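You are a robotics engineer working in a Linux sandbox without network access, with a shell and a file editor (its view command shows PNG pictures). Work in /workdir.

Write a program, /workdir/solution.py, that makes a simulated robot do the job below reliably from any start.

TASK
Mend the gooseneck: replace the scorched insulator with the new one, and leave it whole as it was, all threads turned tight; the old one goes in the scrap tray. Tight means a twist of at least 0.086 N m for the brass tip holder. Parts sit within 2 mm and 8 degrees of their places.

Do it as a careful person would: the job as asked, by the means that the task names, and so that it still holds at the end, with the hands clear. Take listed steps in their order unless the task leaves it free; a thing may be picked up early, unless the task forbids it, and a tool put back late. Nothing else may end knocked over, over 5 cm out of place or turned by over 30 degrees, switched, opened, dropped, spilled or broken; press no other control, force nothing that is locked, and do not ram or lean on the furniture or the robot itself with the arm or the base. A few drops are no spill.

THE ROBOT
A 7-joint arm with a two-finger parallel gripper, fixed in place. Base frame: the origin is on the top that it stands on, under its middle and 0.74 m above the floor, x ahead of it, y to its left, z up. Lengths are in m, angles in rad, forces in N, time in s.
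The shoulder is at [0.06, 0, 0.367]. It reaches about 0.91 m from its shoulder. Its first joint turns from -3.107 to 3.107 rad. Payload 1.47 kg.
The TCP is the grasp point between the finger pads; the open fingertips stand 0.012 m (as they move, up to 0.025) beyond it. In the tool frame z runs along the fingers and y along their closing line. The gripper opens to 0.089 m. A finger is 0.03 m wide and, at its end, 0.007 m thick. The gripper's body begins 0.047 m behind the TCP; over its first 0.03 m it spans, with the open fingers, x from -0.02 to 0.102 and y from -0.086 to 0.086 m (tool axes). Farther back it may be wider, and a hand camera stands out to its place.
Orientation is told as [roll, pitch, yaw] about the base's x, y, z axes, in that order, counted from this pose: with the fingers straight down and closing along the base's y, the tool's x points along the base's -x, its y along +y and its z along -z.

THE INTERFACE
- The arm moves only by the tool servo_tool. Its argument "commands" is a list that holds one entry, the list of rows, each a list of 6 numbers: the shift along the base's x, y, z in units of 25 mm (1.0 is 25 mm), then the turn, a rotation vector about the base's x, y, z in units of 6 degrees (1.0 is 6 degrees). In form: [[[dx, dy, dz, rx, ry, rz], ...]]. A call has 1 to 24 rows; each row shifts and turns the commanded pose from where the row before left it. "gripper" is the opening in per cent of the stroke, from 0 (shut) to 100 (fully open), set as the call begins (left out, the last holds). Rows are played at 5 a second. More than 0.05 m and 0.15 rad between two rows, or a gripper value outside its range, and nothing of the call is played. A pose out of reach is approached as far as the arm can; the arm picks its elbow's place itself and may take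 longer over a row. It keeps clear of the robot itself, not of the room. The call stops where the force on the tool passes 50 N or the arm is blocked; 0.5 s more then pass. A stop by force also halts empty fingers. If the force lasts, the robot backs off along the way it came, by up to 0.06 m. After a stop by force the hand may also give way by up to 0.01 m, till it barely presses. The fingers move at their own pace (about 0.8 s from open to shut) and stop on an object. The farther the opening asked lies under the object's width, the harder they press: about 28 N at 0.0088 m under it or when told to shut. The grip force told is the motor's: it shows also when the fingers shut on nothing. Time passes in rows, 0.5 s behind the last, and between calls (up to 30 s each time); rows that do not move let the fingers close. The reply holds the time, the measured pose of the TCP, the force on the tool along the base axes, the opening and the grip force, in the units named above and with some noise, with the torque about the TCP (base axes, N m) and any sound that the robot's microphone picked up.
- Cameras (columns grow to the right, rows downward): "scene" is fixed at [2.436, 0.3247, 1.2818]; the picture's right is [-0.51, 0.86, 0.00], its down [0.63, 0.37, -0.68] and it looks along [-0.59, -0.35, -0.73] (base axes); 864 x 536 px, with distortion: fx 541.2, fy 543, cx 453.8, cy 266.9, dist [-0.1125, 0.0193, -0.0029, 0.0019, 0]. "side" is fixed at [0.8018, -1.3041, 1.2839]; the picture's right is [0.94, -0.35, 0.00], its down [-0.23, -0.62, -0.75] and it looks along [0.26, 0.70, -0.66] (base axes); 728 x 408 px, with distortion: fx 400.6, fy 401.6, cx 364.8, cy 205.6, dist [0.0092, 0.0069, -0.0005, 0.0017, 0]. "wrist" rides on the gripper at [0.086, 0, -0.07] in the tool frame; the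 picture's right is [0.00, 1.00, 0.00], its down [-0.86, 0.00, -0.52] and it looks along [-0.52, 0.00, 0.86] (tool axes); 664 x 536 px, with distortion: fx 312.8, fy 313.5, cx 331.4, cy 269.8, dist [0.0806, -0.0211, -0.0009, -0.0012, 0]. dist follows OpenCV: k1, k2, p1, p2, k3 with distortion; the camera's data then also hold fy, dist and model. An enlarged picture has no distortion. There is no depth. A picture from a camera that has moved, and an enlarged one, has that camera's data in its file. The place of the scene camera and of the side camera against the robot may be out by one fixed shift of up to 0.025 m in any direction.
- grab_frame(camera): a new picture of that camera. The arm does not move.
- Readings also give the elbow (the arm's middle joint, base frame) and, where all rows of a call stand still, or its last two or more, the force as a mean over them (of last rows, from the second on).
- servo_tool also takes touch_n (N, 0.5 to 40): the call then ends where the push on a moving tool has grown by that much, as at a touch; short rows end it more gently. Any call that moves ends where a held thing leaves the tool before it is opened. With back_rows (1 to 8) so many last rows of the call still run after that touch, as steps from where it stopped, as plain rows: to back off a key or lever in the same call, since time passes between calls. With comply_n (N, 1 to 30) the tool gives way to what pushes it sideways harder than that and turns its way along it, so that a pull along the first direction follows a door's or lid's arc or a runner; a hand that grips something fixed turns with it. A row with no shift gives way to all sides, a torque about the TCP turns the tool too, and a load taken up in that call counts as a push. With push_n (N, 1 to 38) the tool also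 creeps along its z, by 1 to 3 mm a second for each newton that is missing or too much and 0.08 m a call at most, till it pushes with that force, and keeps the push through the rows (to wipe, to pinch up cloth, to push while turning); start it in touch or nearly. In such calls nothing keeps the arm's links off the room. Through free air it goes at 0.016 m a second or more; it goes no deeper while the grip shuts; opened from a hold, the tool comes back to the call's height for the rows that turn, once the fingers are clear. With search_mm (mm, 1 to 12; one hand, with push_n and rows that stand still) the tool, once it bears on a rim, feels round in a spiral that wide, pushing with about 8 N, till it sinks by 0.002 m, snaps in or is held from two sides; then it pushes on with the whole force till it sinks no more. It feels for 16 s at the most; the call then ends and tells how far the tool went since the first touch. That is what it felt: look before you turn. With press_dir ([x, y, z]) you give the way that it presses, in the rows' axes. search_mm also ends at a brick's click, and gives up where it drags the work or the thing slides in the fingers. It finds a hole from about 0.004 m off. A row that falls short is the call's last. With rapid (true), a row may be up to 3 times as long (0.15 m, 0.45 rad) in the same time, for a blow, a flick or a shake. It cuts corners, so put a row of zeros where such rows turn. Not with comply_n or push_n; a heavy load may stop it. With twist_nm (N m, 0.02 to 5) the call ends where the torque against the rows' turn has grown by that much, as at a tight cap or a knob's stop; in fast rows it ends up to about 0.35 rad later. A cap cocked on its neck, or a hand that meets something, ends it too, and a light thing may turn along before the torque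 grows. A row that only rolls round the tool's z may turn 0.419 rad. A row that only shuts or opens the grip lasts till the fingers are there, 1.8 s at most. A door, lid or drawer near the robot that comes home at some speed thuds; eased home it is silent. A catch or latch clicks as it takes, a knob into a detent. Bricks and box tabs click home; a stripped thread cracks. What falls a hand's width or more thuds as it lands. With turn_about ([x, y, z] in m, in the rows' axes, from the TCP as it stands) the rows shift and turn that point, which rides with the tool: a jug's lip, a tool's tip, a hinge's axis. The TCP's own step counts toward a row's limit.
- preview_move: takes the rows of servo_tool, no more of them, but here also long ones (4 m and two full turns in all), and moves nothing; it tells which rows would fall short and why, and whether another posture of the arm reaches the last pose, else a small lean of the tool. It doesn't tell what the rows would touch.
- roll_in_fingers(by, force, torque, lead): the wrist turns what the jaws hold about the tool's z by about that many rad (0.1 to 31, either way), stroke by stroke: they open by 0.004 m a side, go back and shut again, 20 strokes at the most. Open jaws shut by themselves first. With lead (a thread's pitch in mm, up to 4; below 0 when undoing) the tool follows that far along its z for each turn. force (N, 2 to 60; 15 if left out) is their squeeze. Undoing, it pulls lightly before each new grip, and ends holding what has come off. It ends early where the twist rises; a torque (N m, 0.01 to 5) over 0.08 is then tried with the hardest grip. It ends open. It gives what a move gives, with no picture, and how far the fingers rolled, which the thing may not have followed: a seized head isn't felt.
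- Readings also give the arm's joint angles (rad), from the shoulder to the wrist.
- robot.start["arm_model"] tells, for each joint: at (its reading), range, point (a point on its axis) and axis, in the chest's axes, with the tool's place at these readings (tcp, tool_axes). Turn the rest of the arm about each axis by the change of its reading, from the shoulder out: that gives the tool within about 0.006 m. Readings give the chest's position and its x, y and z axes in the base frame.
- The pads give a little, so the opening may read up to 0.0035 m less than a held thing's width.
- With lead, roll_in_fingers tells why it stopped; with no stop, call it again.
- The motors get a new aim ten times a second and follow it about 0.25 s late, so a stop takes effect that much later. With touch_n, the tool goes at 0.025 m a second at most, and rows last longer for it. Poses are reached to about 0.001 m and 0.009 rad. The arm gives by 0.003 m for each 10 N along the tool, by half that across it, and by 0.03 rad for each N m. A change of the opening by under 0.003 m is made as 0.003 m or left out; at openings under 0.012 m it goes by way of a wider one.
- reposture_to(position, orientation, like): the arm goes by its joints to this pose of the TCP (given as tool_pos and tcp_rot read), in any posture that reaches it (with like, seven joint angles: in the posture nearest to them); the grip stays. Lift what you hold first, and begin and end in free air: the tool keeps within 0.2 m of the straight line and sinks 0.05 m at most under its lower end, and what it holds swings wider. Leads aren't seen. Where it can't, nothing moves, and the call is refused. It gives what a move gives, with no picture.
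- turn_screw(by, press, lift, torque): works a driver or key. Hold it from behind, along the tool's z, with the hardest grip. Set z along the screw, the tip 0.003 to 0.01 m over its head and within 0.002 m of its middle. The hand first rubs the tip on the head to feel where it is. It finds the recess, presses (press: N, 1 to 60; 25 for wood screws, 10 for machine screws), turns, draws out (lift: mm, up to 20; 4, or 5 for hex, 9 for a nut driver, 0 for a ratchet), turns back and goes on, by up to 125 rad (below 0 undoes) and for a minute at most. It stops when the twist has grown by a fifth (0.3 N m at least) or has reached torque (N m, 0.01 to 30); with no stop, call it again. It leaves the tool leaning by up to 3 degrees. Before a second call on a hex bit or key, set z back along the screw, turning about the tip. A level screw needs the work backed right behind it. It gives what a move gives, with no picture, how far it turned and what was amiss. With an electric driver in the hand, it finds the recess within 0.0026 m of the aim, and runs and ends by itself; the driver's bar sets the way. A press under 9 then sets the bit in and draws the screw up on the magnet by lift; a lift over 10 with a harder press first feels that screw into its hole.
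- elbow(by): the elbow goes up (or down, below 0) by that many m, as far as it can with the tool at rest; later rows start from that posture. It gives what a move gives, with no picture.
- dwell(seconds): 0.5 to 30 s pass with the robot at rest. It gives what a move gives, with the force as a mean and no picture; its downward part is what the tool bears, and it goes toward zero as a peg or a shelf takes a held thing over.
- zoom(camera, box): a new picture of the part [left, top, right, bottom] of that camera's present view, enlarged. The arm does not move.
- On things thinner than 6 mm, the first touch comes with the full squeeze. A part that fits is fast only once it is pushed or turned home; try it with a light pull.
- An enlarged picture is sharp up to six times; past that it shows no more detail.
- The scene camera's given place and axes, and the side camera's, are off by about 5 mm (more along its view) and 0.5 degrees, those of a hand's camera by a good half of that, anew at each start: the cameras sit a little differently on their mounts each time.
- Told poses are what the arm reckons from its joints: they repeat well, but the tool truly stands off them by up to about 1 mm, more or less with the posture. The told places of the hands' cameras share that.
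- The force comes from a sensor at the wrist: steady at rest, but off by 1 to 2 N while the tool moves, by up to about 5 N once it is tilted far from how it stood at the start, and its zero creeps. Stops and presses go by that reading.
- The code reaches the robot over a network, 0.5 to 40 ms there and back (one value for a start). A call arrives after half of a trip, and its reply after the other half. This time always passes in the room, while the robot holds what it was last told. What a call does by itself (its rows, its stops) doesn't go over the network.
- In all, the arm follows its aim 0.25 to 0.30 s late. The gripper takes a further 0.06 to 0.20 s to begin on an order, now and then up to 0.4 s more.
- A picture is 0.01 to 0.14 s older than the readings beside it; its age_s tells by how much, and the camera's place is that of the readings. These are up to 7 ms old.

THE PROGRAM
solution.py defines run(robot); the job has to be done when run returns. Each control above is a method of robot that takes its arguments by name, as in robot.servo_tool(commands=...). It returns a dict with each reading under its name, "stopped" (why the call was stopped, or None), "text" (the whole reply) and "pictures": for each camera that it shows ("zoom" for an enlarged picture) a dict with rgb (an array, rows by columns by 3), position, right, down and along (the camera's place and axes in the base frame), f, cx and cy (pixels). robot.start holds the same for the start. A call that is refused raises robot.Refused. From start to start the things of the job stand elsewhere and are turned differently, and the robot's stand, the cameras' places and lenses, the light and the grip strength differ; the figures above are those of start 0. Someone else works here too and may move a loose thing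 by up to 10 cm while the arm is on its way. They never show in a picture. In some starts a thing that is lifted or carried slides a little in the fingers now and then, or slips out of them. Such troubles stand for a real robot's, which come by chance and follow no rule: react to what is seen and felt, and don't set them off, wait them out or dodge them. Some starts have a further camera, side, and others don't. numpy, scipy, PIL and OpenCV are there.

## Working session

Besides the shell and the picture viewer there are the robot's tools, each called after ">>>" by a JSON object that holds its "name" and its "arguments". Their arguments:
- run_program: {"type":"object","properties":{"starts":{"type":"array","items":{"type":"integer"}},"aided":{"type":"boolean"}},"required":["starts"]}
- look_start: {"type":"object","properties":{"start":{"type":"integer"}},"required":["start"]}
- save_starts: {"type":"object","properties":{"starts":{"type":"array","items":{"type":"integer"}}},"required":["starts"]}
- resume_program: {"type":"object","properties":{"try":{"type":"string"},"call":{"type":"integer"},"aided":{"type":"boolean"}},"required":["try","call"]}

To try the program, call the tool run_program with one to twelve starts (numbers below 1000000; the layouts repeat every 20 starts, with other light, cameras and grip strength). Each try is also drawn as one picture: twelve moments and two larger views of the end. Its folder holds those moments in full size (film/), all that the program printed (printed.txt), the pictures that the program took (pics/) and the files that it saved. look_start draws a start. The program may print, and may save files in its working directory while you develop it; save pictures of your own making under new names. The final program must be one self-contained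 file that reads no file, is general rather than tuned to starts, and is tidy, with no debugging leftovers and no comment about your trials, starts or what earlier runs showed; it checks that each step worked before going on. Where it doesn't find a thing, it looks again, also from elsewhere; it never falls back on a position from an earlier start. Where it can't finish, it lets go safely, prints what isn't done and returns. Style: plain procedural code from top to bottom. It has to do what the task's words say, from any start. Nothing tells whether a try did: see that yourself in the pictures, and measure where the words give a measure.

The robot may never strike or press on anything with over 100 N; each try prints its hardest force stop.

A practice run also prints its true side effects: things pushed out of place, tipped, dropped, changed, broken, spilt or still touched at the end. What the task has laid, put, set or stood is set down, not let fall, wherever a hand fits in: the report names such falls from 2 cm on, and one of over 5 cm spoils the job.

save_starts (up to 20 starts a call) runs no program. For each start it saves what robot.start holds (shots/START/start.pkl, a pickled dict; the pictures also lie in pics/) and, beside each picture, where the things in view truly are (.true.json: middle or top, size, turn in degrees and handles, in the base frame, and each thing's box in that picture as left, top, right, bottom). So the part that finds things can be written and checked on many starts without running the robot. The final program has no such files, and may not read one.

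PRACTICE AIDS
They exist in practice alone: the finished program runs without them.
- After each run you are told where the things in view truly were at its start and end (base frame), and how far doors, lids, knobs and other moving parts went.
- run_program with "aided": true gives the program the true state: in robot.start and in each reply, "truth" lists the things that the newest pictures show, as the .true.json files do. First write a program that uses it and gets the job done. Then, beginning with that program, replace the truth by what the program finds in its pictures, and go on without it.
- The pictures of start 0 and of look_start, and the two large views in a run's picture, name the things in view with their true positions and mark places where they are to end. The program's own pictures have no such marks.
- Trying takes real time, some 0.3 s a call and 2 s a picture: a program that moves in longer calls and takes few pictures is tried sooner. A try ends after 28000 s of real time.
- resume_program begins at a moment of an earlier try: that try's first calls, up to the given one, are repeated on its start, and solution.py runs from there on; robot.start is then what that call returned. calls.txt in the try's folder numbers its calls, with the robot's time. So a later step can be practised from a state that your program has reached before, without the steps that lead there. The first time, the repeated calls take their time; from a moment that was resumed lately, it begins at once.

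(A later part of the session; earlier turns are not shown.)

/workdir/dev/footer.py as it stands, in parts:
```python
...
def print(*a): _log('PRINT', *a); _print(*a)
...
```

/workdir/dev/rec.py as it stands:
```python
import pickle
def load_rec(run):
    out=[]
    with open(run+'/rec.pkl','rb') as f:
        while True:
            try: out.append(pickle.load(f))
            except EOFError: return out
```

```bash
cd /workdir && cat src/70_plan.py src/80_handle.py
```

```text
# ---------------------------------------------------------------- choosing grips and places

PITCH_RANGE = (-0.45, 1.22)     # how far the hand can lean when it is close to the bench


def clearance(tool, gap, points):
    """How far the hand stays from some points as it comes straight down to a pose."""
    drops = np.array([0, 0.008, 0.02, 0.04, 0.07, 0.11, 0.15])
    x, y, z = np.moveaxis(apply(np.linalg.inv(tool), points - Z * drops[:, None, None]), -1, 0)
    y = np.abs(y)
    fingers = [np.abs(x) - 0.015, z - FINGERTIP, -0.047 - z, gap / 2 - y,
               y - gap / 2 - 0.008 - 0.55 * (FINGERTIP - z)]
    body = [np.abs(x) - np.clip(0.006 - 0.3 * z, 0.02, 0.055), y - 0.075, np.abs(z + 0.2) - 0.153]
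    camera = [np.abs(x - 0.0525) - 0.0525, y - 0.03, np.abs(z + 0.085) - 0.035]
    return min(np.max(sides, axis=0).min() for sides in (fingers, body, camera))


def choose(options, part, wanted):
    """The best of some (cost, tool pose, opening, ...): each mm short of the wanted clearance
    adds one to the cost. Gives None if the hand fits in none."""
    points = obstacles(part)
    best, chosen = np.inf, None
    for option in sorted(options, key=lambda option: option[0]):
        cost, tool, gap = option[:3]
        if cost < best and in_reach(tool):
            room = clearance(tool, gap, points[apart(points, tool[:3, 3]) < 0.36])
            cost += 1000 * max(wanted - room, 0)
            if room > 0.001 and cost < best:
                best, chosen = cost, option[1:]
    return chosen


def opening_for(part):
    return 2 * part.radius + 0.018


def grips(part):
    """The ways to take a part: (cost, tool pose, opening). One that lies on its side is best
    taken with its top towards the camera, as it can then be stood up."""
    place, ways = part.place, []
    axis, base = place[:3, 2], lowest(part, place)
    if abs(axis[2]) > 0.8:
        tip = part.grip - FINGERTIP if axis[2] > 0 else max(part.length - 0.02, 0.005)
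        for turn in np.radians(range(-180, 180, 60 if part.hexagon else 15)):
            for pitch in (0, 0.25, -0.25, 0.5):
                pad = at(place[:3, 3], base + tip + 0.006 + 0.012 * abs(pitch))
                tool = hand(pad, heading(place[:3, 0]) + turn, pitch)
                ways.append((0.5 * abs(turn) + 20 * abs(pitch), tool @ pose(Z * (0.006 - FINGERTIP))))
    else:
        for cost, turn, pitch in ((0, np.pi, np.radians(part.slant)), (8, np.pi, 0), (9, np.pi, 0.35),
                                  (10, 0, 0), (11, 0, 0.35), (11, 0, -0.35)):
            for along in (0, 0.012, -0.008, 0.6 * part.length - 0.012):
                tip = apply(place, Z * (part.hem + 0.015 + along))
                tool = hand(at(tip, base + 0.0012 + 0.015 * abs(pitch)), heading(axis) + turn, pitch)
                ways.append((cost + 8 * (along != 0), tool @ pose(-Z * FINGERTIP)))
    return [(cost + 0.5 * abs(swing_of(tool)) + 300 * less, tool, opening_for(part) - less)
            for cost, tool in ways for less in (0, 0.011)]


def upright_pitch():
    """The pitch of the hand at which the held part stands upright."""
    return np.arctan2(job.hold[0, 2], -job.hold[2, 2])


def holding_at(spot, yaw, pitch):
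    """The tool pose that sets the held part down on a spot."""
    tool = hand(np.zeros(3), yaw, pitch)
    place = tool @ job.hold
    fingers = -FINGERTIP * np.cos(pitch) - 0.015 * abs(np.sin(pitch))
    return shifted(tool, spot - at(middle(job.held, place), min(lowest(job.held, place), fingers)))


def place_on_bench():
    """Where to set the held part down: upright if the hand can lean so far, else on its side
    and turned so that it can be stood up next. Gives (tool pose, opening, spot)."""
    part = job.held
    pitches = wrap(upright_pitch() + np.array([0, np.pi / 2, -np.pi / 2]))
    miss = np.abs(pitches - np.clip(pitches, *PITCH_RANGE))
    pitch = np.clip(pitches[0 if miss[0] < 0.55 else miss.argmin()], *PITCH_RANGE)
    near = (apart(CELLS, neck()) < 0.35) & (job.room > 0.03) & (job.inland > 0.06)
    points, options = obstacles(part), []
    others = [other.place[:3, 3] for other in PARTS if other is not part and other.place is not None]
    for spot in CELLS[::7, ::7][near[::7, ::7]]:
        if apart(points, spot).min() < 0.03 or apart(np.array(others + [neck()]), spot).min() < 0.085:
            continue
        for swing in (0, 0.8, -0.8, 1.6, -1.6):
            tool = holding_at(spot, natural_yaw(spot) - swing, pitch)
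            top = (tool @ job.hold)[:3, 2]
            if abs(swing) * pitch < 0.6 and top @ unit(at(spot - SHOULDER, 0)) > -0.5:
                cost = 40 * apart(spot, neck()) + abs(swing) + 60 * max(0.15 - lookup(job.inland, spot), 0)
                options.append((cost, tool, opening_for(part), spot))
    chosen = choose(options, part, 0.02)
    if chosen is None:
        raise GiveUp(f'there is no room on the bench for the {part.name}')
    return chosen


def place_in_tray():
    """Where to set the held part down in the scrap tray: (tool pose, opening, spot)."""
    options = []
    for shift in grid(X, Y, 0.02)[::53].tolist() + NO_SHIFT.tolist():
        spot = apply(job.tray, at(shift, TRAY_FLOOR))
        for swing in np.radians(range(-90, 91, 15)):
            for pitch in (0, 0.25, 0.5):
                cost = 100 * np.linalg.norm(shift) + abs(swing) + 8 * pitch
                options.append((cost, holding_at(spot, natural_yaw(spot) - swing, pitch), 0.036, spot))
    chosen = choose(options, job.held, 0.012)
    if chosen is None:
        raise GiveUp('the hand cannot get into the scrap tray')
    return chosen


# ---------------------------------------------------------------- handling parts

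def shut_on(part):
    """Shut the fingers, and note how the part sits between them."""
    set_opening(0)
    if not max(part.narrowest, 0.008) < job.reading['finger_gap'] < 2 * part.radius + 0.004:
        raise Trouble(f'the fingers missed the {part.name}')
    job.hold = np.linalg.inv(tool_now()) @ part.place
    job.hold[1, 3] -= middle(part, job.hold)[1]


def reach_for(tool, gap):
    """Put the open fingers round something, coming from above."""
    travel(tool)
    set_opening(gap)
    move_gently(tool)


def lift(part):
    """Lift the part that the fingers are shut on, and see how it hangs."""
    job.held, job.hold_seen = part, True
    leave_neck(part)
    if move(shifted(job.aim, Z * 0.012), step=0.002, touch_n=20):
        let_go(opening_for(part))
        raise Trouble(f'the {part.name} is stuck')
    rise()
    see_held()


def take(part):
    """Pick up a part that has just been seen."""
    grip = choose(grips(part), part, 0.01)
    if grip is None:
        raise Trouble(f'the hand cannot get at the {part.name}')
    reach_for(*grip)
    if not on_neck(part):
        planned = middle(part, part.place)
        if not see_resting(part) or apart(middle(part, part.place), planned) > 0.003:
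            raise Trouble(f'the {part.name} is no longer where it was')
    shut_on(part)
    lift(part)


def set_down(tool, gap, spot):
    """Carry the held part to a spot, lower it until it touches and let it go."""
    part, planned = job.held, upright_pitch()
    _, pitch, yaw = angles_of(tool)
    travel(tool)
    see_held()
    if abs(wrap(upright_pitch() - planned)) > 0.15:
        raise Trouble(f'the {part.name} has turned in the fingers')
    tool = holding_at(spot, yaw, pitch)
    early = move(shifted(tool, Z * 0.012), step=0.02, touch_n=5)
    if early and see_held() and lowest(part, tool_now() @ job.hold) > spot[2] + 0.006:
        raise Trouble(f'something is in the way of the {part.name}')
    if not early:
        move(shifted(tool, Z * -0.006), step=0.0015, touch_n=3)
    let_go(gap)
    rise()


def holder_grip(swing):
    """The pose on the flats of the holder that is nearest to a swing of the wrist."""
    flats = heading(HOLDER.place[:3, 0])
    sixths = np.round(wrap(natural_yaw(neck()) - swing - flats) / (np.pi / 3))
    return hand(neck(HOLDER.place[2, 3] + HOLDER.grip), flats + sixths * np.pi / 3)


def turn_holder(angle, step=0.14, **options):
    """Turn the gripped holder along its thread, undoing it for an angle over zero.
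    Gives whether a rising twist stopped the turn."""
    start, lead = job.aim, THREAD_PITCH / (2 * np.pi)
    axis = apply(start, job.hold[:3, 3])
    angles = np.linspace(0, angle, int(np.ceil(abs(angle) / step)) + 1)[1:]
    stopped = follow([pose(axis + Z * a * lead, turned(Z * a)) @ shifted(start, -axis) for a in angles],
                     **options)
    angle = wrap(angles_of(job.aim)[2] - angles_of(start)[2] - angle / 2) + angle / 2
    HOLDER.place = pose(neck(max(HOLDER.place[2, 3] + angle * lead, HOLDER.seat)),
                        turned(Z * (heading(HOLDER.place[:3, 0]) + angle)))
    return stopped


def swing_back(swing):
    """Open the fingers a little and bring them to other flats of the holder."""
    set_opening(0.028)
    move(holder_grip(swing), turn=0.35, unwind=True)


def unscrew():
    """Undo the holder by half turns until a light pull finds it free, and lift it off."""
    reach_for(holder_grip(np.pi / 2), opening_for(HOLDER))
    for _ in range(14):
        shut_on(HOLDER)
        turn_holder(np.pi, step=0.35)
        if not move(shifted(job.aim, Z * 0.004), step=0.001, touch_n=3):
            return lift(HOLDER)
        swing_back(np.pi / 2)
    raise Trouble('the tip holder does not come free')


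def tighten(zero):
    """Turn the holder on in small steps while its twist rises; gives whether it has got tight."""
    twists = [0.0]
    for _ in range(20):
        turn_holder(-0.03)
        twists.append(job.reading['ft_torque'][2] - zero)
        if min(twists[-2:]) >= TIGHT:
            return True
        if len(twists) > 6 and max(twists[-3:]) < 0.03:
            break
    return False


def screw_tight():
    """Run the holder down its thread by half turns, and tighten it."""
    reach_for(holder_grip(-np.pi / 2), opening_for(HOLDER))
    for _ in range(16):
        zero = job.reading['ft_torque'][2]
        shut_on(HOLDER)
        if turn_holder(swing_of(job.aim) - np.pi / 2, twist_nm=0.1) and tighten(zero):
            return let_go(0.03)
        swing_back(-np.pi / 2)
    raise Trouble('the tip holder does not get tight')


def snap_home():
    """Push the shroud until it snaps in, and try it with a light pull."""
    tool = hand(at(SHROUD.place[:3, 3], SHROUD.place[2, 3] + SHROUD.grip), natural_yaw(neck()))
    reach_for(tool, opening_for(SHROUD))
    shut_on(SHROUD)
    move(shifted(tool, Z * -0.016), step=0.001, touch_n=22)
    set_opening(0.036)
    move(at_height(tool, SHROUD.seat + SHROUD.grip))
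    shut_on(SHROUD)
    fast = move(shifted(job.aim, Z * 0.004), step=0.0005, touch_n=3)
    let_go(opening_for(SHROUD))
    if not fast:
        raise Trouble('the gas shroud did not snap in')


def feel_down(tool, free):
    """Lower the tool towards a pose, which it is free to do down to some height over it.
    Go on after each touch that lets it further; gives how far over the pose it ends."""
    for height in (free + 0.007, free + 0.003):
        move_exactly(shifted(tool, Z * height), step=0.004, touch_n=4)
    move_exactly(shifted(tool, Z * -0.004), step=0.002, touch_n=4)
    left, before = (tool_now() - tool)[2, 3], np.inf
    while 0.0012 < left < before - 0.0005:
        move(at_height(job.aim, tool[2, 3] - 0.004), step=0.0015, touch_n=6)
        left, before = (tool_now() - tool)[2, 3], left
    return left


def lower_onto_neck():
    """Thread the held part onto the neck as far as it goes without force, and let it go."""
    part = job.held
    for _ in range(4):
        swing = -2.0 if part is HOLDER else np.clip(wrap(heading(job.hold[:3, 0] * [-1, 1, 0])), -2, 2)
        yaw = natural_yaw(neck()) - swing
        travel(hand(neck() + turned(Z * yaw) @ X * 0.035, yaw))
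        if not see_held() or abs(upright_pitch()) > 0.3:
            raise Trouble(f'the {part.name} is askew in the fingers')
        if see_neck() < CLEAR:
            raise Trouble('the neck is no longer where it was')
        tool = hand(np.zeros(3), yaw, upright_pitch())
        tool = shifted(tool, neck(part.entry) - (tool @ job.hold)[:3, 3])
        travel(tool)
        if feel_down(tool, stack_top() - part.entry) < part.leeway:
            break
    else:
        raise Trouble(f'the {part.name} does not go onto the neck')
    job.held = None
    part.place = pose(neck(part.entry), (tool @ job.hold)[:3, :3])
    job.stack.append(part)
    if part is HOLDER:
        follow([job.aim] * 3, push_n=3)
        turn_holder(-4.0, twist_nm=0.1)
    let_go(opening_for(part))
```

```bash
cd /workdir && cat src/90_job.py dev/footer.py dev/lib.py dev/lg.sh
```

```text
# ---------------------------------------------------------------- the job

def take_off(part):
    """Take a part off the neck and stand it on the bench."""
    find(part)
    if on_neck(part):
        if part is HOLDER:
            unscrew()
        else:
            take(part)
        set_down(*place_on_bench())
        find(part)
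    if on_neck(part):
        raise Trouble(f'the {part.name} is still on the neck')


def is_scrapped(part):
    find_tray()
    find(part)
    return job.scrapped and within(job.tray, TRAY_SIZE, middle(part, part.place), -0.005)


def scrap(part):
    """Set a part down in the scrap tray, unless it is seen to lie there as it was set."""
    if is_scrapped(part):
        return
    job.scrapped = False
    take(part)
    find_tray()
    set_down(*place_in_tray())
    job.scrapped = True
    if not is_scrapped(part):
        raise Trouble(f'the {part.name} is not in the tray')


def put_on(part):
    """Put a part on the neck, make it fast and see that it is home."""
    find(part)
    if not on_neck(part) or part.place[2, 3] > part.entry + 0.002:
        take(part)
        if not job.hold_seen or abs(upright_pitch()) > 0.2:
            raise Trouble(f'the {part.name} has to be stood up and taken afresh')
        lower_onto_neck()
        find(part)
    if on_neck(part) and part in (HOLDER, SHROUD):
        (screw_tight if part is HOLDER else snap_home)()
        find(part)
    if not on_neck(part) or part.place[2, 3] > part.seat + SEATED:
        raise Trouble(f'the {part.name} is not home')


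def free_hand():
    """Set down whatever is held, and get the open hand clear of the work."""
    if job.held is not None:
        rise()
        see_held()
        set_down(*place_on_bench())
    else:
        set_opening(min(max(job.reading['finger_gap'] + 0.012, 0.03), 0.05))
        rise()
    job.reading = job.robot.dwell(seconds=1.5)


def insist(step, *parts):
    """Do a step, and do it again from a fresh look for as long as there is hope."""
    for attempt in range(12):
        try:
            if attempt:
                free_hand()
            return step(*parts)
        except (Trouble, job.robot.Refused) as trouble:
            print(f'Trying again: {trouble}.')
    raise GiveUp('the same step has failed too often')


def begin(robot):
    job.robot, job.reading = robot, robot.start
    job.aim = tool_now()
    job.held, job.hold, job.hold_seen = None, np.eye(4), False
    job.mount, job.lens = np.eye(4), make_view(robot.start['pictures']['wrist'])
    job.eye = np.linalg.inv(job.aim) @ job.lens.told
    job.tray, job.scrapped = None, False
    job.stack = [STUD, OLD, HOLDER, DIFFUSER, SHROUD]
    for part in PARTS:
        part.place = None


def run(robot):
    begin(robot)
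    steps = [('find the torch', survey),
             ('find the new insulator', search, NEW),
             ('take the gas shroud off', take_off, SHROUD),
             ('take the gas diffuser off', take_off, DIFFUSER),
             ('unscrew the tip holder', take_off, HOLDER),
             ('scrap the scorched insulator', scrap, OLD),
             ('put the new insulator on', put_on, NEW),
             ('screw the tip holder tight', put_on, HOLDER),
             ('put the gas diffuser on', put_on, DIFFUSER),
             ('push the gas shroud home', put_on, SHROUD),
             ('check the scrap tray', scrap, OLD)]
    try:
        while steps:
            insist(*steps[0][1:])
            steps.pop(0)
        print('The gooseneck is mended.')
    except GiveUp as reason:
        print(f'Stopped, as {reason}. Not done: {", ".join(step[0] for step in steps)}.')
    try:
        insist(free_hand)
        move(at_height(job.aim, SURVEY_HEIGHT))
    except (GiveUp, Trouble) as reason:
        print(f'The hand is not clear of the work, as {reason}.')


# ======================= development footer =======================
import time as _time, traceback as _tb, pickle as _pk, os as _os
_LOG = open('log.txt', 'w'); _REC = open('rec.pkl', 'wb'); _depth = [0]; _TH = {}; _n = [0]; _t = [0.0]; _pic = [0]
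_NAMES = {'gas shroud': 'copper gas shroud', 'tip holder': 'brass tip holder'}
np.set_printoptions(precision=4, suppress=True, linewidth=200)
_os.makedirs('dbg', exist_ok=True)
def _log(*a):
    _LOG.write(f'{_n[0]:4d} {_t[0]:6.1f} ' + ' ' * _depth[0] + ' '.join(map(str, a)) + '\n'); _LOG.flush()
_print = print
def print(*a): _log('PRINT', *a); _print(*a)
def _truth(part):
    t = _TH.get(_NAMES.get(part.name, part.name))
    return t
def _note(r):
    for t in r.get('truth', []):
        if 'centre' in t and 'size' in t:
            o = _TH.get(t['name']); held = getattr(job, 'held', None)
            if o and (np.linalg.norm(np.array(o['centre']) - t['centre']) > 0.0025 or abs(o['tilt'] - t['tilt']) > 3) and not (held is not None and _NAMES.get(held.name, held.name) == t['name']):
                _log('MOVED', t['name'], o['centre'], '->', t['centre'], 'tilt', t['tilt'])
            _TH[t['name']] = t
class _Spy:
    def __init__(s, robot):
        s.r = robot; s.start = robot.start; s.Refused = robot.Refused; _note(robot.start)
        _pk.dump(('start', {}, robot.start), _REC)
    def __getattr__(s, name):
        def call(**kw):
            _n[0] += 1
            r = getattr(s.r, name)(**kw); _t[0] = r.get('t', _t[0]); _note(r)
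            _pk.dump((name, kw, {**r, 'pictures': {k: {**v, 'rgb': None} for k, v in r.get('pictures', {}).items()}}), _REC); _REC.flush()
            if r.get('pictures'): _pic[0] = _n[0]
            if 'tool_pos' in r:
                o = {k: (round(float(v), 1) if isinstance(v, float) else v) for k, v in kw.items() if k != 'commands'}
                _log('.', len(kw.get('commands', [[]])[0]), o or '', 'p', r['tool_pos'], 'r', r['tcp_rot'], 'F', r['ft_force'], 'Tz', r['ft_torque'][2], 'g', r['finger_gap'], 'j7', r['joint angles'][6], (r['stopped'] or '')[:40].replace('stopped in','ST'), r.get('heard') or '')
            return r
        return call
def _short(v):
    if isinstance(v, SimpleNamespace): return getattr(v, 'name', 'view')
    if isinstance(v, np.ndarray) and v.shape == (4, 4): return f'<{v[:3,3]} z{np.round(v[:3,2],2)} x{np.degrees(heading(v[:3,0])):.0f}>'
    if isinstance(v, (tuple, list)): return '(' + ', '.join(_short(x) for x in v[:4]) + ')'
    if isinstance(v, (float, np.floating)): return f'{v:.3f}'
    return str(v)[:60]
def _wrap(name):
    f = globals()[name]
    def g(*a, **k):
        _log(name, *[_short(x) for x in a]); _depth[0] += 1; t0 = _time.process_time()
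        try: r = f(*a, **k)
        finally: _depth[0] -= 1
        extra = ''
        part = a[0] if a and isinstance(a[0], SimpleNamespace) and hasattr(a[0], 'name') else None
        place = part.place if part is not None else None
        if name == 'see_held': part = job.held; place = tool_now() @ job.hold; extra = 'hold ' + _short(job.hold)
        if name in ('see_neck', 'calibrate', 'find_torch'): extra = f'neck {neck()[:2]} yaw {np.degrees(heading(job.torch[:3,0])):.1f} TRUE {_TH.get("torch gooseneck",{}).get("yaw")} {_TH.get(_NAMES.get(job.stack[-1].name,job.stack[-1].name),{}).get("centre")}'
        if name == 'calibrate': extra += f' mount {job.mount[:3,3]}'
        if name == 'see_tray' and job.tray is not None: extra = _short(job.tray) + f' TRUE {_TH.get("scrap tray",{}).get("centre")} {_TH.get("scrap tray",{}).get("yaw")}'
        if name in ('see_on_neck', 'see_resting', 'search', 'see_held') and place is not None:
            extra += ' at ' + _short(place); t = _truth(part)
            if t: extra += f' ERR {np.round((middle(part, place) - t["centre"]) * 1000, 1)} tilt {t["tilt"]} yaw {t["yaw"]}'
        if r is not None or extra: _log('=', name, _short(r), extra, f'cpu {_time.process_time()-t0:.1f}')
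        return r
    globals()[name] = g
for _f in ('survey find_plate_roughly find_torch calibrate map_bench see_tray find_tray search identify find see_neck see_on_neck see_resting see_held '
           'take lift set_down place_on_bench place_in_tray unscrew screw_tight snap_home lower_onto_neck feel_down tighten take_off scrap put_on free_hand').split(): _wrap(_f)
_match = match; _k = [0]
def match(view, part, *a, **k):
    score, place = _match(view, part, *a, **k); _k[0] += 1
    im = np.ascontiguousarray((255 * (view.rgb / 255) ** 0.65).astype(np.uint8))
    for q in project(view, outline(view, part, place)[0]): cv2.circle(im, tuple(np.round(q * 8).astype(int).tolist()), 8, (0, 255, 255), -1, cv2.LINE_AA, 3)
    cv2.putText(im, f'{_n[0]} {part.name[:14]} {score:.2f}', (5, 30), 0, 1.0, (255, 255, 0), 2)
    cv2.imwrite(f'dbg/{_n[0]:04d}_{_k[0]:03d}.jpg', im[:, :, ::-1], [1, 70])
    _log('match', part.name, f'{score:.2f}', _short(place)); return score, place
_run = run
def run(robot):
    try: (globals().get('_test') or _run)(_Spy(robot))
    except Exception: _log('CRASH', _tb.format_exc()); _print('CRASH', _tb.format_exc()[-600:])
    _log('END', [(n, t['centre'], t['yaw'], t['tilt']) for n, t in _TH.items() if t['size'][0] < 0.07], f'cpu {_time.process_time():.0f}')
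import sys, glob, time, pickle; sys.path.insert(0,'/workdir/dev')
from rec import load_rec
for _f in sorted(glob.glob('/workdir/src/*.py')): exec(compile(open(_f).read(),_f,'exec'))
np.set_printoptions(precision=4, suppress=True, linewidth=200)
BYNAME={'copper gas shroud':SHROUD,'gas diffuser':DIFFUSER,'brass tip holder':HOLDER,'scorched insulator':OLD,'new insulator':NEW}
class End(Exception): pass
class Replay:
    """Plays back a recorded run, whatever is asked."""
    class Refused(Exception): pass
    def __init__(s,run,stop=10**9):
        s.dir='/workdir/runs/'+run; s.R=load_rec(s.dir); s.start=s.R[0][2]; s.i=0; s.stop=stop
        fs=sorted((f for f in glob.glob(s.dir+'/pics/*.png') if '/000_' not in f),key=lambda f:int(f.split('/')[-1].split('_')[0]))
        s.files=dict(zip([i for i,r in enumerate(s.R) if i and r[2].get('pictures')],fs))
    def reply(s,i):
        r=s.R[i][2]
        return {**r,'pictures':{k:{**v,'rgb':cv2.imread(s.files[i])[:,:,::-1].copy()} for k,v in r['pictures'].items()}}
    def __getattr__(s,name):
        def call(**kw):
            s.i+=1
            if s.i>=min(len(s.R),s.stop+1) or s.R[s.i][0]!=name: raise End(s.i)
            return s.reply(s.i)
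        return call
def draw(view,items,text=''):
    im=np.ascontiguousarray((255*(view.rgb/255)**0.65).astype(np.uint8))
    for part,place in items:
        for q in project(view,outline(view,part,place)[0]): cv2.circle(im,tuple(np.round(q*8).astype(int).tolist()),10,(0,255,255),-1,cv2.LINE_AA,3)
    cv2.putText(im,text,(5,25),0,0.8,(255,255,0),2); return im
def sheet(ims,cols,w,out='/workdir/pics/m.png'):
    h=int(w*536/664); ims=[cv2.resize(i,(w,h),interpolation=cv2.INTER_AREA) for i in ims]
    while len(ims)%cols: ims.append(np.zeros_like(ims[0]))
    cv2.imwrite(out,np.vstack([np.hstack(ims[i:i+cols]) for i in range(0,len(ims),cols)])[:,:,::-1])
#!/bin/bash
# lg.sh run from to [width] : log without servo lines unless S=1
awk -v a=$2 -v b=$3 '$1>=a && $1<=b' /workdir/runs/$1/log.txt | { [ -n "$S" ] && cat || grep -v '^ *[0-9]* *[0-9.]* *\. '; } | sed -e 's/  */ /g' -e 's/cpu [0-9.]*//' -e 's/\[ /[/g' -e 's/ \]/]/g' | cut -c1-${4:-170}
```

```bash
cd /workdir && ls runs | tail -30 && ls runs/026_start13 && python - <<'E'
import sys; sys.path.insert(0,'dev')
from rec import load_rec
import numpy as np, glob
for d in sorted(glob.glob('runs/02[456]*')):
    try: R=load_rec(d)
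    except Exception as e: print(d,e); continue
    J=np.array([r[2]['joint angles'] for r in R if 'joint angles' in r[2]])
    E=np.array([r[2]['elbow'] for r in R if 'elbow' in r[2]])
    print(d[5:], 'start',np.round(J[0],2),'j1',np.round([J[:,0].min(),J[:,0].max()],2),'j2',np.round([J[:,1].min(),J[:,1].max()],2),'j3',np.round([J[:,2].min(),J[:,2].max()],2),'j5',np.round([J[:,4].min(),J[:,4].max()],2),'elbow z min',E[:,2].min().round(2))
E
```

```text
018_start3
018_start4
019_start4
020_start3
021_start3
021_start4
021_start5
021_start6
021_start7
021_start8
022_start1
023_start1
024_start0
024_start1
025_start2
025_start3
025_start4
025_start8
026_start10
026_start11
026_start12
026_start13
026_start14
026_start15
026_start16
026_start17
026_start5
026_start6
026_start7
026_start9
calls.txt
dbg
film
film.png
log.txt
pics
printed.txt
rec.pkl
solution.py
024_start0 start [-0.76 -0.34  0.38  2.3   0.14  1.17  2.68] j1 [-0.76  0.58] j2 [-0.34  1.13] j3 [-0.18  0.96] j5 [-0.71  0.14] elbow z min 0.44
024_start1 start [ 1.33 -0.36  0.18  2.24  0.06  1.26 -1.66] j1 [0.36 1.4 ] j2 [-0.36  1.09] j3 [-0.12  0.89] j5 [-0.61  0.07] elbow z min 0.46
025_start2 start [ 1.47 -0.79 -1.    2.19 -0.64  1.47 -2.43] j1 [0.98 1.8 ] j2 [-0.79  1.39] j3 [-1.41 -0.54] j5 [-0.64  1.14] elbow z min 0.39
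025_start3 start [ 1.7  -0.27  0.1   2.26  0.03  1.15 -1.35] j1 [1.   1.81] j2 [-0.27  1.23] j3 [-0.63  0.24] j5 [-0.17  0.45] elbow z min 0.42
025_start4 start [ 1.66  0.15  0.13  1.67 -0.02  1.32 -1.35] j1 [-0.01  1.66] j2 [-0.32  1.09] j3 [-0.35  1.14] j5 [-0.87  0.24] elbow z min 0.45
025_start8 start [ 1.91  0.19  0.12  1.61 -0.02  1.34 -1.11] j1 [1.1 2. ] j2 [0.06 1.24] j3 [-0.78  0.27] j5 [-0.22  0.59] elbow z min 0.41
026_start10 start [ 1.73 -0.28  0.1   2.11  0.03  1.31 -1.32] j1 [0.68 1.73] j2 [-0.28  1.18] j3 [-0.53  0.45] j5 [-0.3   0.37] elbow z min 0.43
026_start11 start [ 1.14 -0.19 -0.62  2.04 -0.12  1.26 -2.58] j1 [0.95 1.82] j2 [-0.19  0.74] j3 [-1.45 -0.39] j5 [-0.12  0.77] elbow z min 0.57
026_start12 start [ 0.46  0.02  0.11  1.69 -0.    1.44 -2.57] j1 [0.46 1.53] j2 [-0.01  1.3 ] j3 [-0.19  0.68] j5 [-0.55  0.15] elbow z min 0.4
026_start13 start [ 1.86 -0.32  0.11  2.14  0.04  1.32 -1.2 ] j1 [1.2  1.87] j2 [-0.36  0.76] j3 [-0.7   0.11] j5 [-0.06  0.6 ] elbow z min 0.54
026_start14 start [ 1.25  0.02  0.09  1.8  -0.    1.32 -1.8 ] j1 [0.67 1.53] j2 [-0.16  1.16] j3 [-0.47  0.46] j5 [-0.29  0.44] elbow z min 0.44
026_start15 start [ 1.68 -1.01 -1.21  2.01 -0.92  1.61 -2.48] j1 [1.04 3.07] j2 [-1.28  1.4 ] j3 [-2.44 -0.6 ] j5 [-1.31  1.16] elbow z min 0.38
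026_start16 start [ 1.17 -0.32  0.1   2.08  0.03  1.39 -1.88] j1 [0.07 1.17] j2 [-0.32  1.15] j3 [-0.6   0.33] j5 [-0.2   0.39] elbow z min 0.44
026_start17 start [ 1.17  0.04  0.09  1.62 -0.    1.48 -1.89] j1 [-0.16  1.17] j2 [-0.14  1.14] j3 [-0.61  0.56] j5 [-0.37  0.4 ] elbow z min 0.44
026_start5 start [ 1.31 -0.17  0.18  2.08  0.03  1.23 -1.67] j1 [0.72 1.42] j2 [-0.33  0.86] j3 [-0.08  0.56] j5 [-0.27  0.18] elbow z min 0.52
026_start6 start [ 0.87 -0.53  0.17  2.41  0.09  1.26 -2.16] j1 [-0.61  0.87] j2 [-0.53  1.16] j3 [-0.39  1.21] j5 [-1.06  0.35] elbow z min 0.44
026_start7 start [ 1.01 -0.48  0.2   2.43  0.1   1.19 -1.99] j1 [-0.11  1.01] j2 [-0.48  1.14] j3 [-0.36  0.52] j5 [-0.34  0.24] elbow z min 0.44
026_start9 start [ 0.69 -0.2   0.13  1.88  0.02  1.46 -2.34] j1 [0.48 1.32] j2 [-0.2   1.19] j3 [-0.19  0.72] j5 [-0.63  0.13] elbow z min 0.43
```

```bash
cd /workdir && grep -n "unscrew" runs/026_start13/log.txt | head; awk '/ unscrew/{f=1} f{print; n++} n>70{exit}' runs/026_start13/log.txt | sed -e 's/  */ /g' | cut -c1-220
```

```text
111:  63   99.3  unscrew
207: 138  220.6 PRINT Stopped, as the neck of the torch is nowhere to be seen. Not done: unscrew the tip holder, scrap the scorched insulator, put the new insulator on, screw the tip holder tight, put the gas diffuser on, push the gas shroud home, check the scrap tray.
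 63 99.3 unscrew
 64 103.1 . 14 p [0.229, 0.522, 0.2147] r [0.003, 0.002, 2.437] F [0.3, 0.8, 0.0] Tz 0.0 g 0.0369 j7 1.703 
 65 104.4 . 1 {'gripper': 39.4} p [0.2289, 0.5216, 0.2141] r [0.003, 0.0, 2.438] F [0.3, 0.1, -0.1] Tz 0.01 g 0.0339 j7 1.703 
 66 107.8 . 4 {'touch_n': 5} p [0.2285, 0.5206, 0.1425] r [0.003, 0.002, 2.447] F [0.2, 0.0, -0.2] Tz 0.0 g 0.0339 j7 1.621 
 67 109.2 . 1 {'gripper': 0.0} p [0.2286, 0.5209, 0.1426] r [0.003, 0.002, 2.447] F [0.3, -0.4, 0.3] Tz 0.01 g 0.0168 j7 1.621 
 68 111.5 . 9 p [0.2306, 0.5193, 0.1429] r [-0.003, -0.004, -0.693] F [0.3, -4.7, 1.9] Tz 0.02 g 0.0168 j7 -1.208 
 69 112.7 . 4 {'touch_n': 3} p [0.2306, 0.5193, 0.1429] r [-0.003, -0.004, -0.688] F [1.1, -2.7, 0.4] Tz 0.02 g 0.0168 j7 -1.21 ST row 3: the force on the tool 
 70 113.6 . 1 {'gripper': 31.5} p [0.2288, 0.5214, 0.1429] r [-0.002, -0.002, -0.692] F [0.7, 0.2, 0.1] Tz 0.01 g 0.0285 j7 -1.204 
 71 116.0 . 9 p [0.2287, 0.521, 0.143] r [0.0, 0.001, 2.442] F [0.3, 0.4, -0.2] Tz 0.0 g 0.0285 j7 1.644 
 72 117.1 . 1 {'gripper': 0.0} p [0.2287, 0.5208, 0.1428] r [0.002, 0.001, 2.442] F [-1.3, -2.0, 0.8] Tz -0.01 g 0.0168 j7 1.642 
 73 119.5 . 9 p [0.2302, 0.5194, 0.1434] r [0.0, -0.003, -0.698] F [0.2, -3.5, -0.2] Tz -0.01 g 0.0168 j7 -1.197 
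 74 120.8 . 4 {'touch_n': 3} p [0.2302, 0.5194, 0.1434] r [0.0, -0.002, -0.695] F [0.6, -3.1, -0.3] Tz 0.02 g 0.0168 j7 -1.199 ST row 4: the force on the tool 
 75 121.7 . 1 {'gripper': 31.5} p [0.2292, 0.5215, 0.1436] r [0.004, 0.0, -0.701] F [0.4, 0.2, 0.0] Tz 0.0 g 0.0285 j7 -1.19 
 76 124.1 . 9 p [0.2287, 0.5215, 0.1433] r [-0.003, 0.0, 2.447] F [1.0, 0.0, 0.0] Tz 0.01 g 0.0285 j7 1.646 
 77 125.2 . 1 {'gripper': 0.0} p [0.2283, 0.5212, 0.1429] r [-0.002, 0.0, 2.447] F [-0.9, -1.6, 0.1] Tz 0.0 g 0.0168 j7 1.646 
 78 127.6 . 9 p [0.231, 0.519, 0.1435] r [-0.005, -0.002, -0.693] F [0.1, -3.4, 0.2] Tz 0.01 g 0.0168 j7 -1.204 
 79 128.7 . 4 {'touch_n': 3} p [0.231, 0.519, 0.1435] r [-0.005, -0.002, -0.693] F [1.0, -3.8, 0.1] Tz 0.01 g 0.0168 j7 -1.204 ST row 3: the force on the tool 
 80 129.9 . 1 {'gripper': 31.5} p [0.2298, 0.5208, 0.1442] r [0.002, 0.003, -0.693] F [0.2, 0.0, -0.1] Tz 0.01 g 0.0285 j7 -1.203 
 81 132.2 . 9 p [0.2295, 0.5204, 0.1437] r [-0.007, -0.002, 2.447] F [0.4, 0.1, -0.3] Tz 0.0 g 0.0285 j7 1.635 
 82 133.6 . 1 {'gripper': 0.0} p [0.2291, 0.5204, 0.1436] r [-0.007, -0.002, 2.449] F [-0.1, -0.1, 0.0] Tz 0.0 g 0.0168 j7 1.635 
 83 135.9 . 9 p [0.23, 0.5199, 0.1443] r [-0.003, -0.007, -0.691] F [1.7, -4.0, 1.5] Tz 0.01 g 0.0168 j7 -1.199 
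 84 136.9 . 4 {'touch_n': 3} p [0.23, 0.5199, 0.1443] r [-0.003, -0.005, -0.69] F [1.4, -2.4, 0.3] Tz 0.02 g 0.0168 j7 -1.201 ST row 2: the force on the tool 
 85 137.8 . 1 {'gripper': 31.5} p [0.2276, 0.5212, 0.1446] r [-0.007, 0.002, -0.695] F [0.2, 0.0, -0.3] Tz 0.01 g 0.0285 j7 -1.201 
 86 140.2 . 9 p [0.2288, 0.5214, 0.1439] r [0.0, -0.004, 2.449] F [0.4, -0.1, -0.3] Tz 0.01 g 0.0285 j7 1.639 
 87 141.3 . 1 {'gripper': 0.0} p [0.2285, 0.5212, 0.1439] r [0.0, -0.004, 2.449] F [-0.6, -0.9, 0.0] Tz -0.01 g 0.0168 j7 1.641 
 88 143.8 . 9 p [0.231, 0.5191, 0.1446] r [0.002, -0.007, -0.682] F [1.4, -3.5, 0.0] Tz 0.0 g 0.0168 j7 -1.204 
 89 145.1 . 4 {'touch_n': 3} p [0.231, 0.5191, 0.1446] r [0.002, -0.007, -0.682] F [0.8, -3.3, 0.3] Tz 0.02 g 0.0168 j7 -1.204 ST row 4: the force on the tool 
 90 146.0 . 1 {'gripper': 31.5} p [0.2288, 0.5212, 0.1446] r [0.002, -0.007, -0.691] F [0.3, 0.1, 0.0] Tz 0.0 g 0.0285 j7 -1.192 
 91 148.5 . 9 p [0.2296, 0.5206, 0.1456] r [-0.002, 0.0, 2.461] F [0.2, 0.1, -0.2] Tz 0.01 g 0.0285 j7 1.623 
 92 149.7 . 1 {'gripper': 0.0} p [0.2294, 0.5203, 0.1456] r [0.0, 0.002, 2.461] F [-0.7, -1.1, 0.4] Tz 0.01 g 0.0168 j7 1.623 
 93 152.0 . 9 p [0.2303, 0.5197, 0.1461] r [0.0, 0.002, -0.682] F [1.8, -4.5, 1.1] Tz 0.0 g 0.0168 j7 -1.213 
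 94 153.0 . 4 {'touch_n': 3} p [0.2302, 0.5197, 0.1461] r [0.0, 0.0, -0.68] F [0.4, -0.8, -0.2] Tz 0.02 g 0.0168 j7 -1.213 ST row 2: the force on the tool 
 95 153.9 . 1 {'gripper': 31.5} p [0.2302, 0.5198, 0.1461] r [0.0, 0.0, -0.68] F [0.3, 0.2, -0.1] Tz 0.01 g 0.0285 j7 -1.213 
 96 156.3 . 9 p [0.2284, 0.5211, 0.1466] r [0.0, -0.003, 2.454] F [-0.2, 0.1, 0.0] Tz 0.01 g 0.0285 j7 1.641 
 97 157.4 . 1 {'gripper': 0.0} p [0.2283, 0.5211, 0.1466] r [0.0, -0.003, 2.452] F [-0.2, 0.1, -0.1] Tz -0.01 g 0.0168 j7 1.641 
 98 159.8 . 9 p [0.2309, 0.5191, 0.1471] r [0.0, -0.003, -0.683] F [1.8, -4.0, 1.1] Tz 0.0 g 0.0168 j7 -1.196 
 99 160.8 . 4 {'touch_n': 3} p [0.2309, 0.5191, 0.1471] r [0.0, -0.005, -0.679] F [1.1, -2.7, 0.6] Tz 0.0 g 0.0168 j7 -1.197 ST row 3: the force on the tool 
 100 162.0 . 1 {'gripper': 31.5} p [0.229, 0.52, 0.147] r [0.0, -0.005, -0.688] F [0.8, 0.2, -0.4] Tz 0.02 g 0.0285 j7 -1.185 
 101 164.3 . 9 p [0.2287, 0.5216, 0.1464] r [0.0, 0.001, 2.466] F [0.1, 0.0, -0.3] Tz 0.01 g 0.0285 j7 1.646 
 102 165.5 . 1 {'gripper': 0.0} p [0.2289, 0.5206, 0.1462] r [0.002, 0.001, 2.466] F [0.3, -0.4, -0.3] Tz 0.01 g 0.0171 j7 1.644 
 103 167.8 . 9 p [0.2303, 0.5197, 0.1468] r [-0.002, -0.002, -0.674] F [1.9, -4.0, 1.6] Tz -0.02 g 0.0171 j7 -1.196 
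 104 169.0 . 4 {'touch_n': 3} p [0.2303, 0.5197, 0.1468] r [-0.002, -0.002, -0.674] F [1.4, -2.2, 0.6] Tz 0.01 g 0.0171 j7 -1.194 ST row 3: the force on the tool 
 105 169.9 . 1 {'gripper': 31.5} p [0.2284, 0.5217, 0.1467] r [0.005, 0.004, -0.674] F [-0.1, -0.1, -0.3] Tz 0.01 g 0.0285 j7 -1.192 
 106 172.3 . 9 p [0.2283, 0.5205, 0.1472] r [-0.005, -0.002, 2.47] F [-0.1, 0.1, 0.3] Tz 0.0 g 0.0285 j7 1.649 
 107 173.2 . 1 {'gripper': 0.0} p [0.2285, 0.5209, 0.1473] r [-0.005, -0.002, 2.468] F [0.7, 1.6, 0.1] Tz -0.01 g 0.0168 j7 1.651 
 108 175.6 . 9 p [0.2302, 0.5197, 0.1477] r [-0.007, -0.005, -0.67] F [4.1, -2.6, 0.8] Tz 0.02 g 0.0168 j7 -1.187 
 109 177.0 MOVED brass tip holder [0.23, 0.52, 0.147] -> [0.228, 0.522, 0.151] tilt 0
 109 177.0 . 4 {'touch_n': 3} p [0.2286, 0.5211, 0.1505] r [-0.005, -0.002, -0.67] F [-0.6, 0.4, 1.8] Tz 0.0 g 0.0168 j7 -1.187 ST row 4: the force on the tool 
 110 178.2 MOVED brass tip holder [0.228, 0.522, 0.151] -> [0.181, 0.571, 0.029] tilt 9
 110 178.2 . 1 {'gripper': 31.5} p [0.2286, 0.5207, 0.149] r [-0.005, -0.002, -0.67] F [0.2, 0.0, -0.1] Tz 0.01 g 0.0285 j7 -1.185 thud
 111 180.7 MOVED brass tip holder [0.181, 0.571, 0.029] -> [0.183, 0.567, 0.028] tilt 0
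 111 180.7 . 9 p [0.2285, 0.5204, 0.1479] r [-0.003, 0.0, 2.463] F [0.1, -0.1, -0.3] Tz 0.01 g 0.0285 j7 1.67 
 112 181.8 . 1 {'gripper': 0.0} p [0.2286, 0.5204, 0.1479] r [-0.003, 0.0, 2.463] F [0.1, 0.1, -0.3] Tz 0.01 g 0.0 j7 1.67 
 112 181.8 PRINT Trying again: the fingers missed the tip holder.
 112 181.8 free_hand
 113 183.0 . 1 {'gripper': 33.8} p [0.2286, 0.5203, 0.1478] r [-0.003, 0.0, 2.463] F [0.2, 0.2, -0.2] Tz 0.01 g 0.03 j7 1.67 
 114 184.7 . 6 p [0.2283, 0.5206, 0.2152] r [-0.003, 0.0, 2.461] F [0.2, 0.6, 0.0] Tz 0.01 g 0.03 j7 1.735 
 115 186.8 . 0 {'seconds': 1.5} p [0.2282, 0.5206, 0.2148] r [-0.003, 0.0, 2.463] F [0.3, 0.2, -0.3] Tz 0.01 g 0.03 j7 1.735 
 115 186.8 take_off tip holder
 115 186.8 find tip holder
 116 190.1 . 14 p [0.2282, 0.5221, 0.2149] r [0.002, 0.005, -1.886] F [0.5, 0.2, 0.0] Tz 0.01 g 0.03 j7 -0.075 
 116 190.1 see_on_neck tip holder
 117 190.1 match tip holder 0.18 <[0.2301 0.5252 0.1136] z[-0. 0.03 1. ] x97>
 117 190.1 match tip holder 0.15 <[0.2275 0.5261 0.1169] z[ 0.01 -0. 1. ] x130>
 117 190.1 = see_on_neck False at <[0.2288 0.5211 0.1196] z[0. 0. 1.] x81> ERR [ 45.8 -45.9 119.6] tilt 0 yaw 180.0 cpu 0.8
 117 190.1 find_torch
 118 192.5 . 5 p [0.2281, 0.5221, 0.3497] r [0.002, 0.005, -1.885] F [0.2, 0.1, 0.1] Tz 0.01 g 0.03 j7 -0.037 
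 119 193.7 . 3 p [0.1728, 0.4847, 0.3499] r [0.004, 0.005, -1.807] F [0.5, 0.4, 0.3] Tz 0.0 g 0.03 j7 -0.002 
 121 195.3 . 3 p [0.2292, 0.52, 0.3204] r [0.0, 0.0, -1.885] F [0.8, 0.3, 0.3] Tz 0.0 g 0.03 j7 -0.056 
 121 195.3 see_neck 0.025
 122 195.3 match tip holder 0.32 <[0.2303 0.5285 0.1196] z[0. 0. 1.] x99>
```

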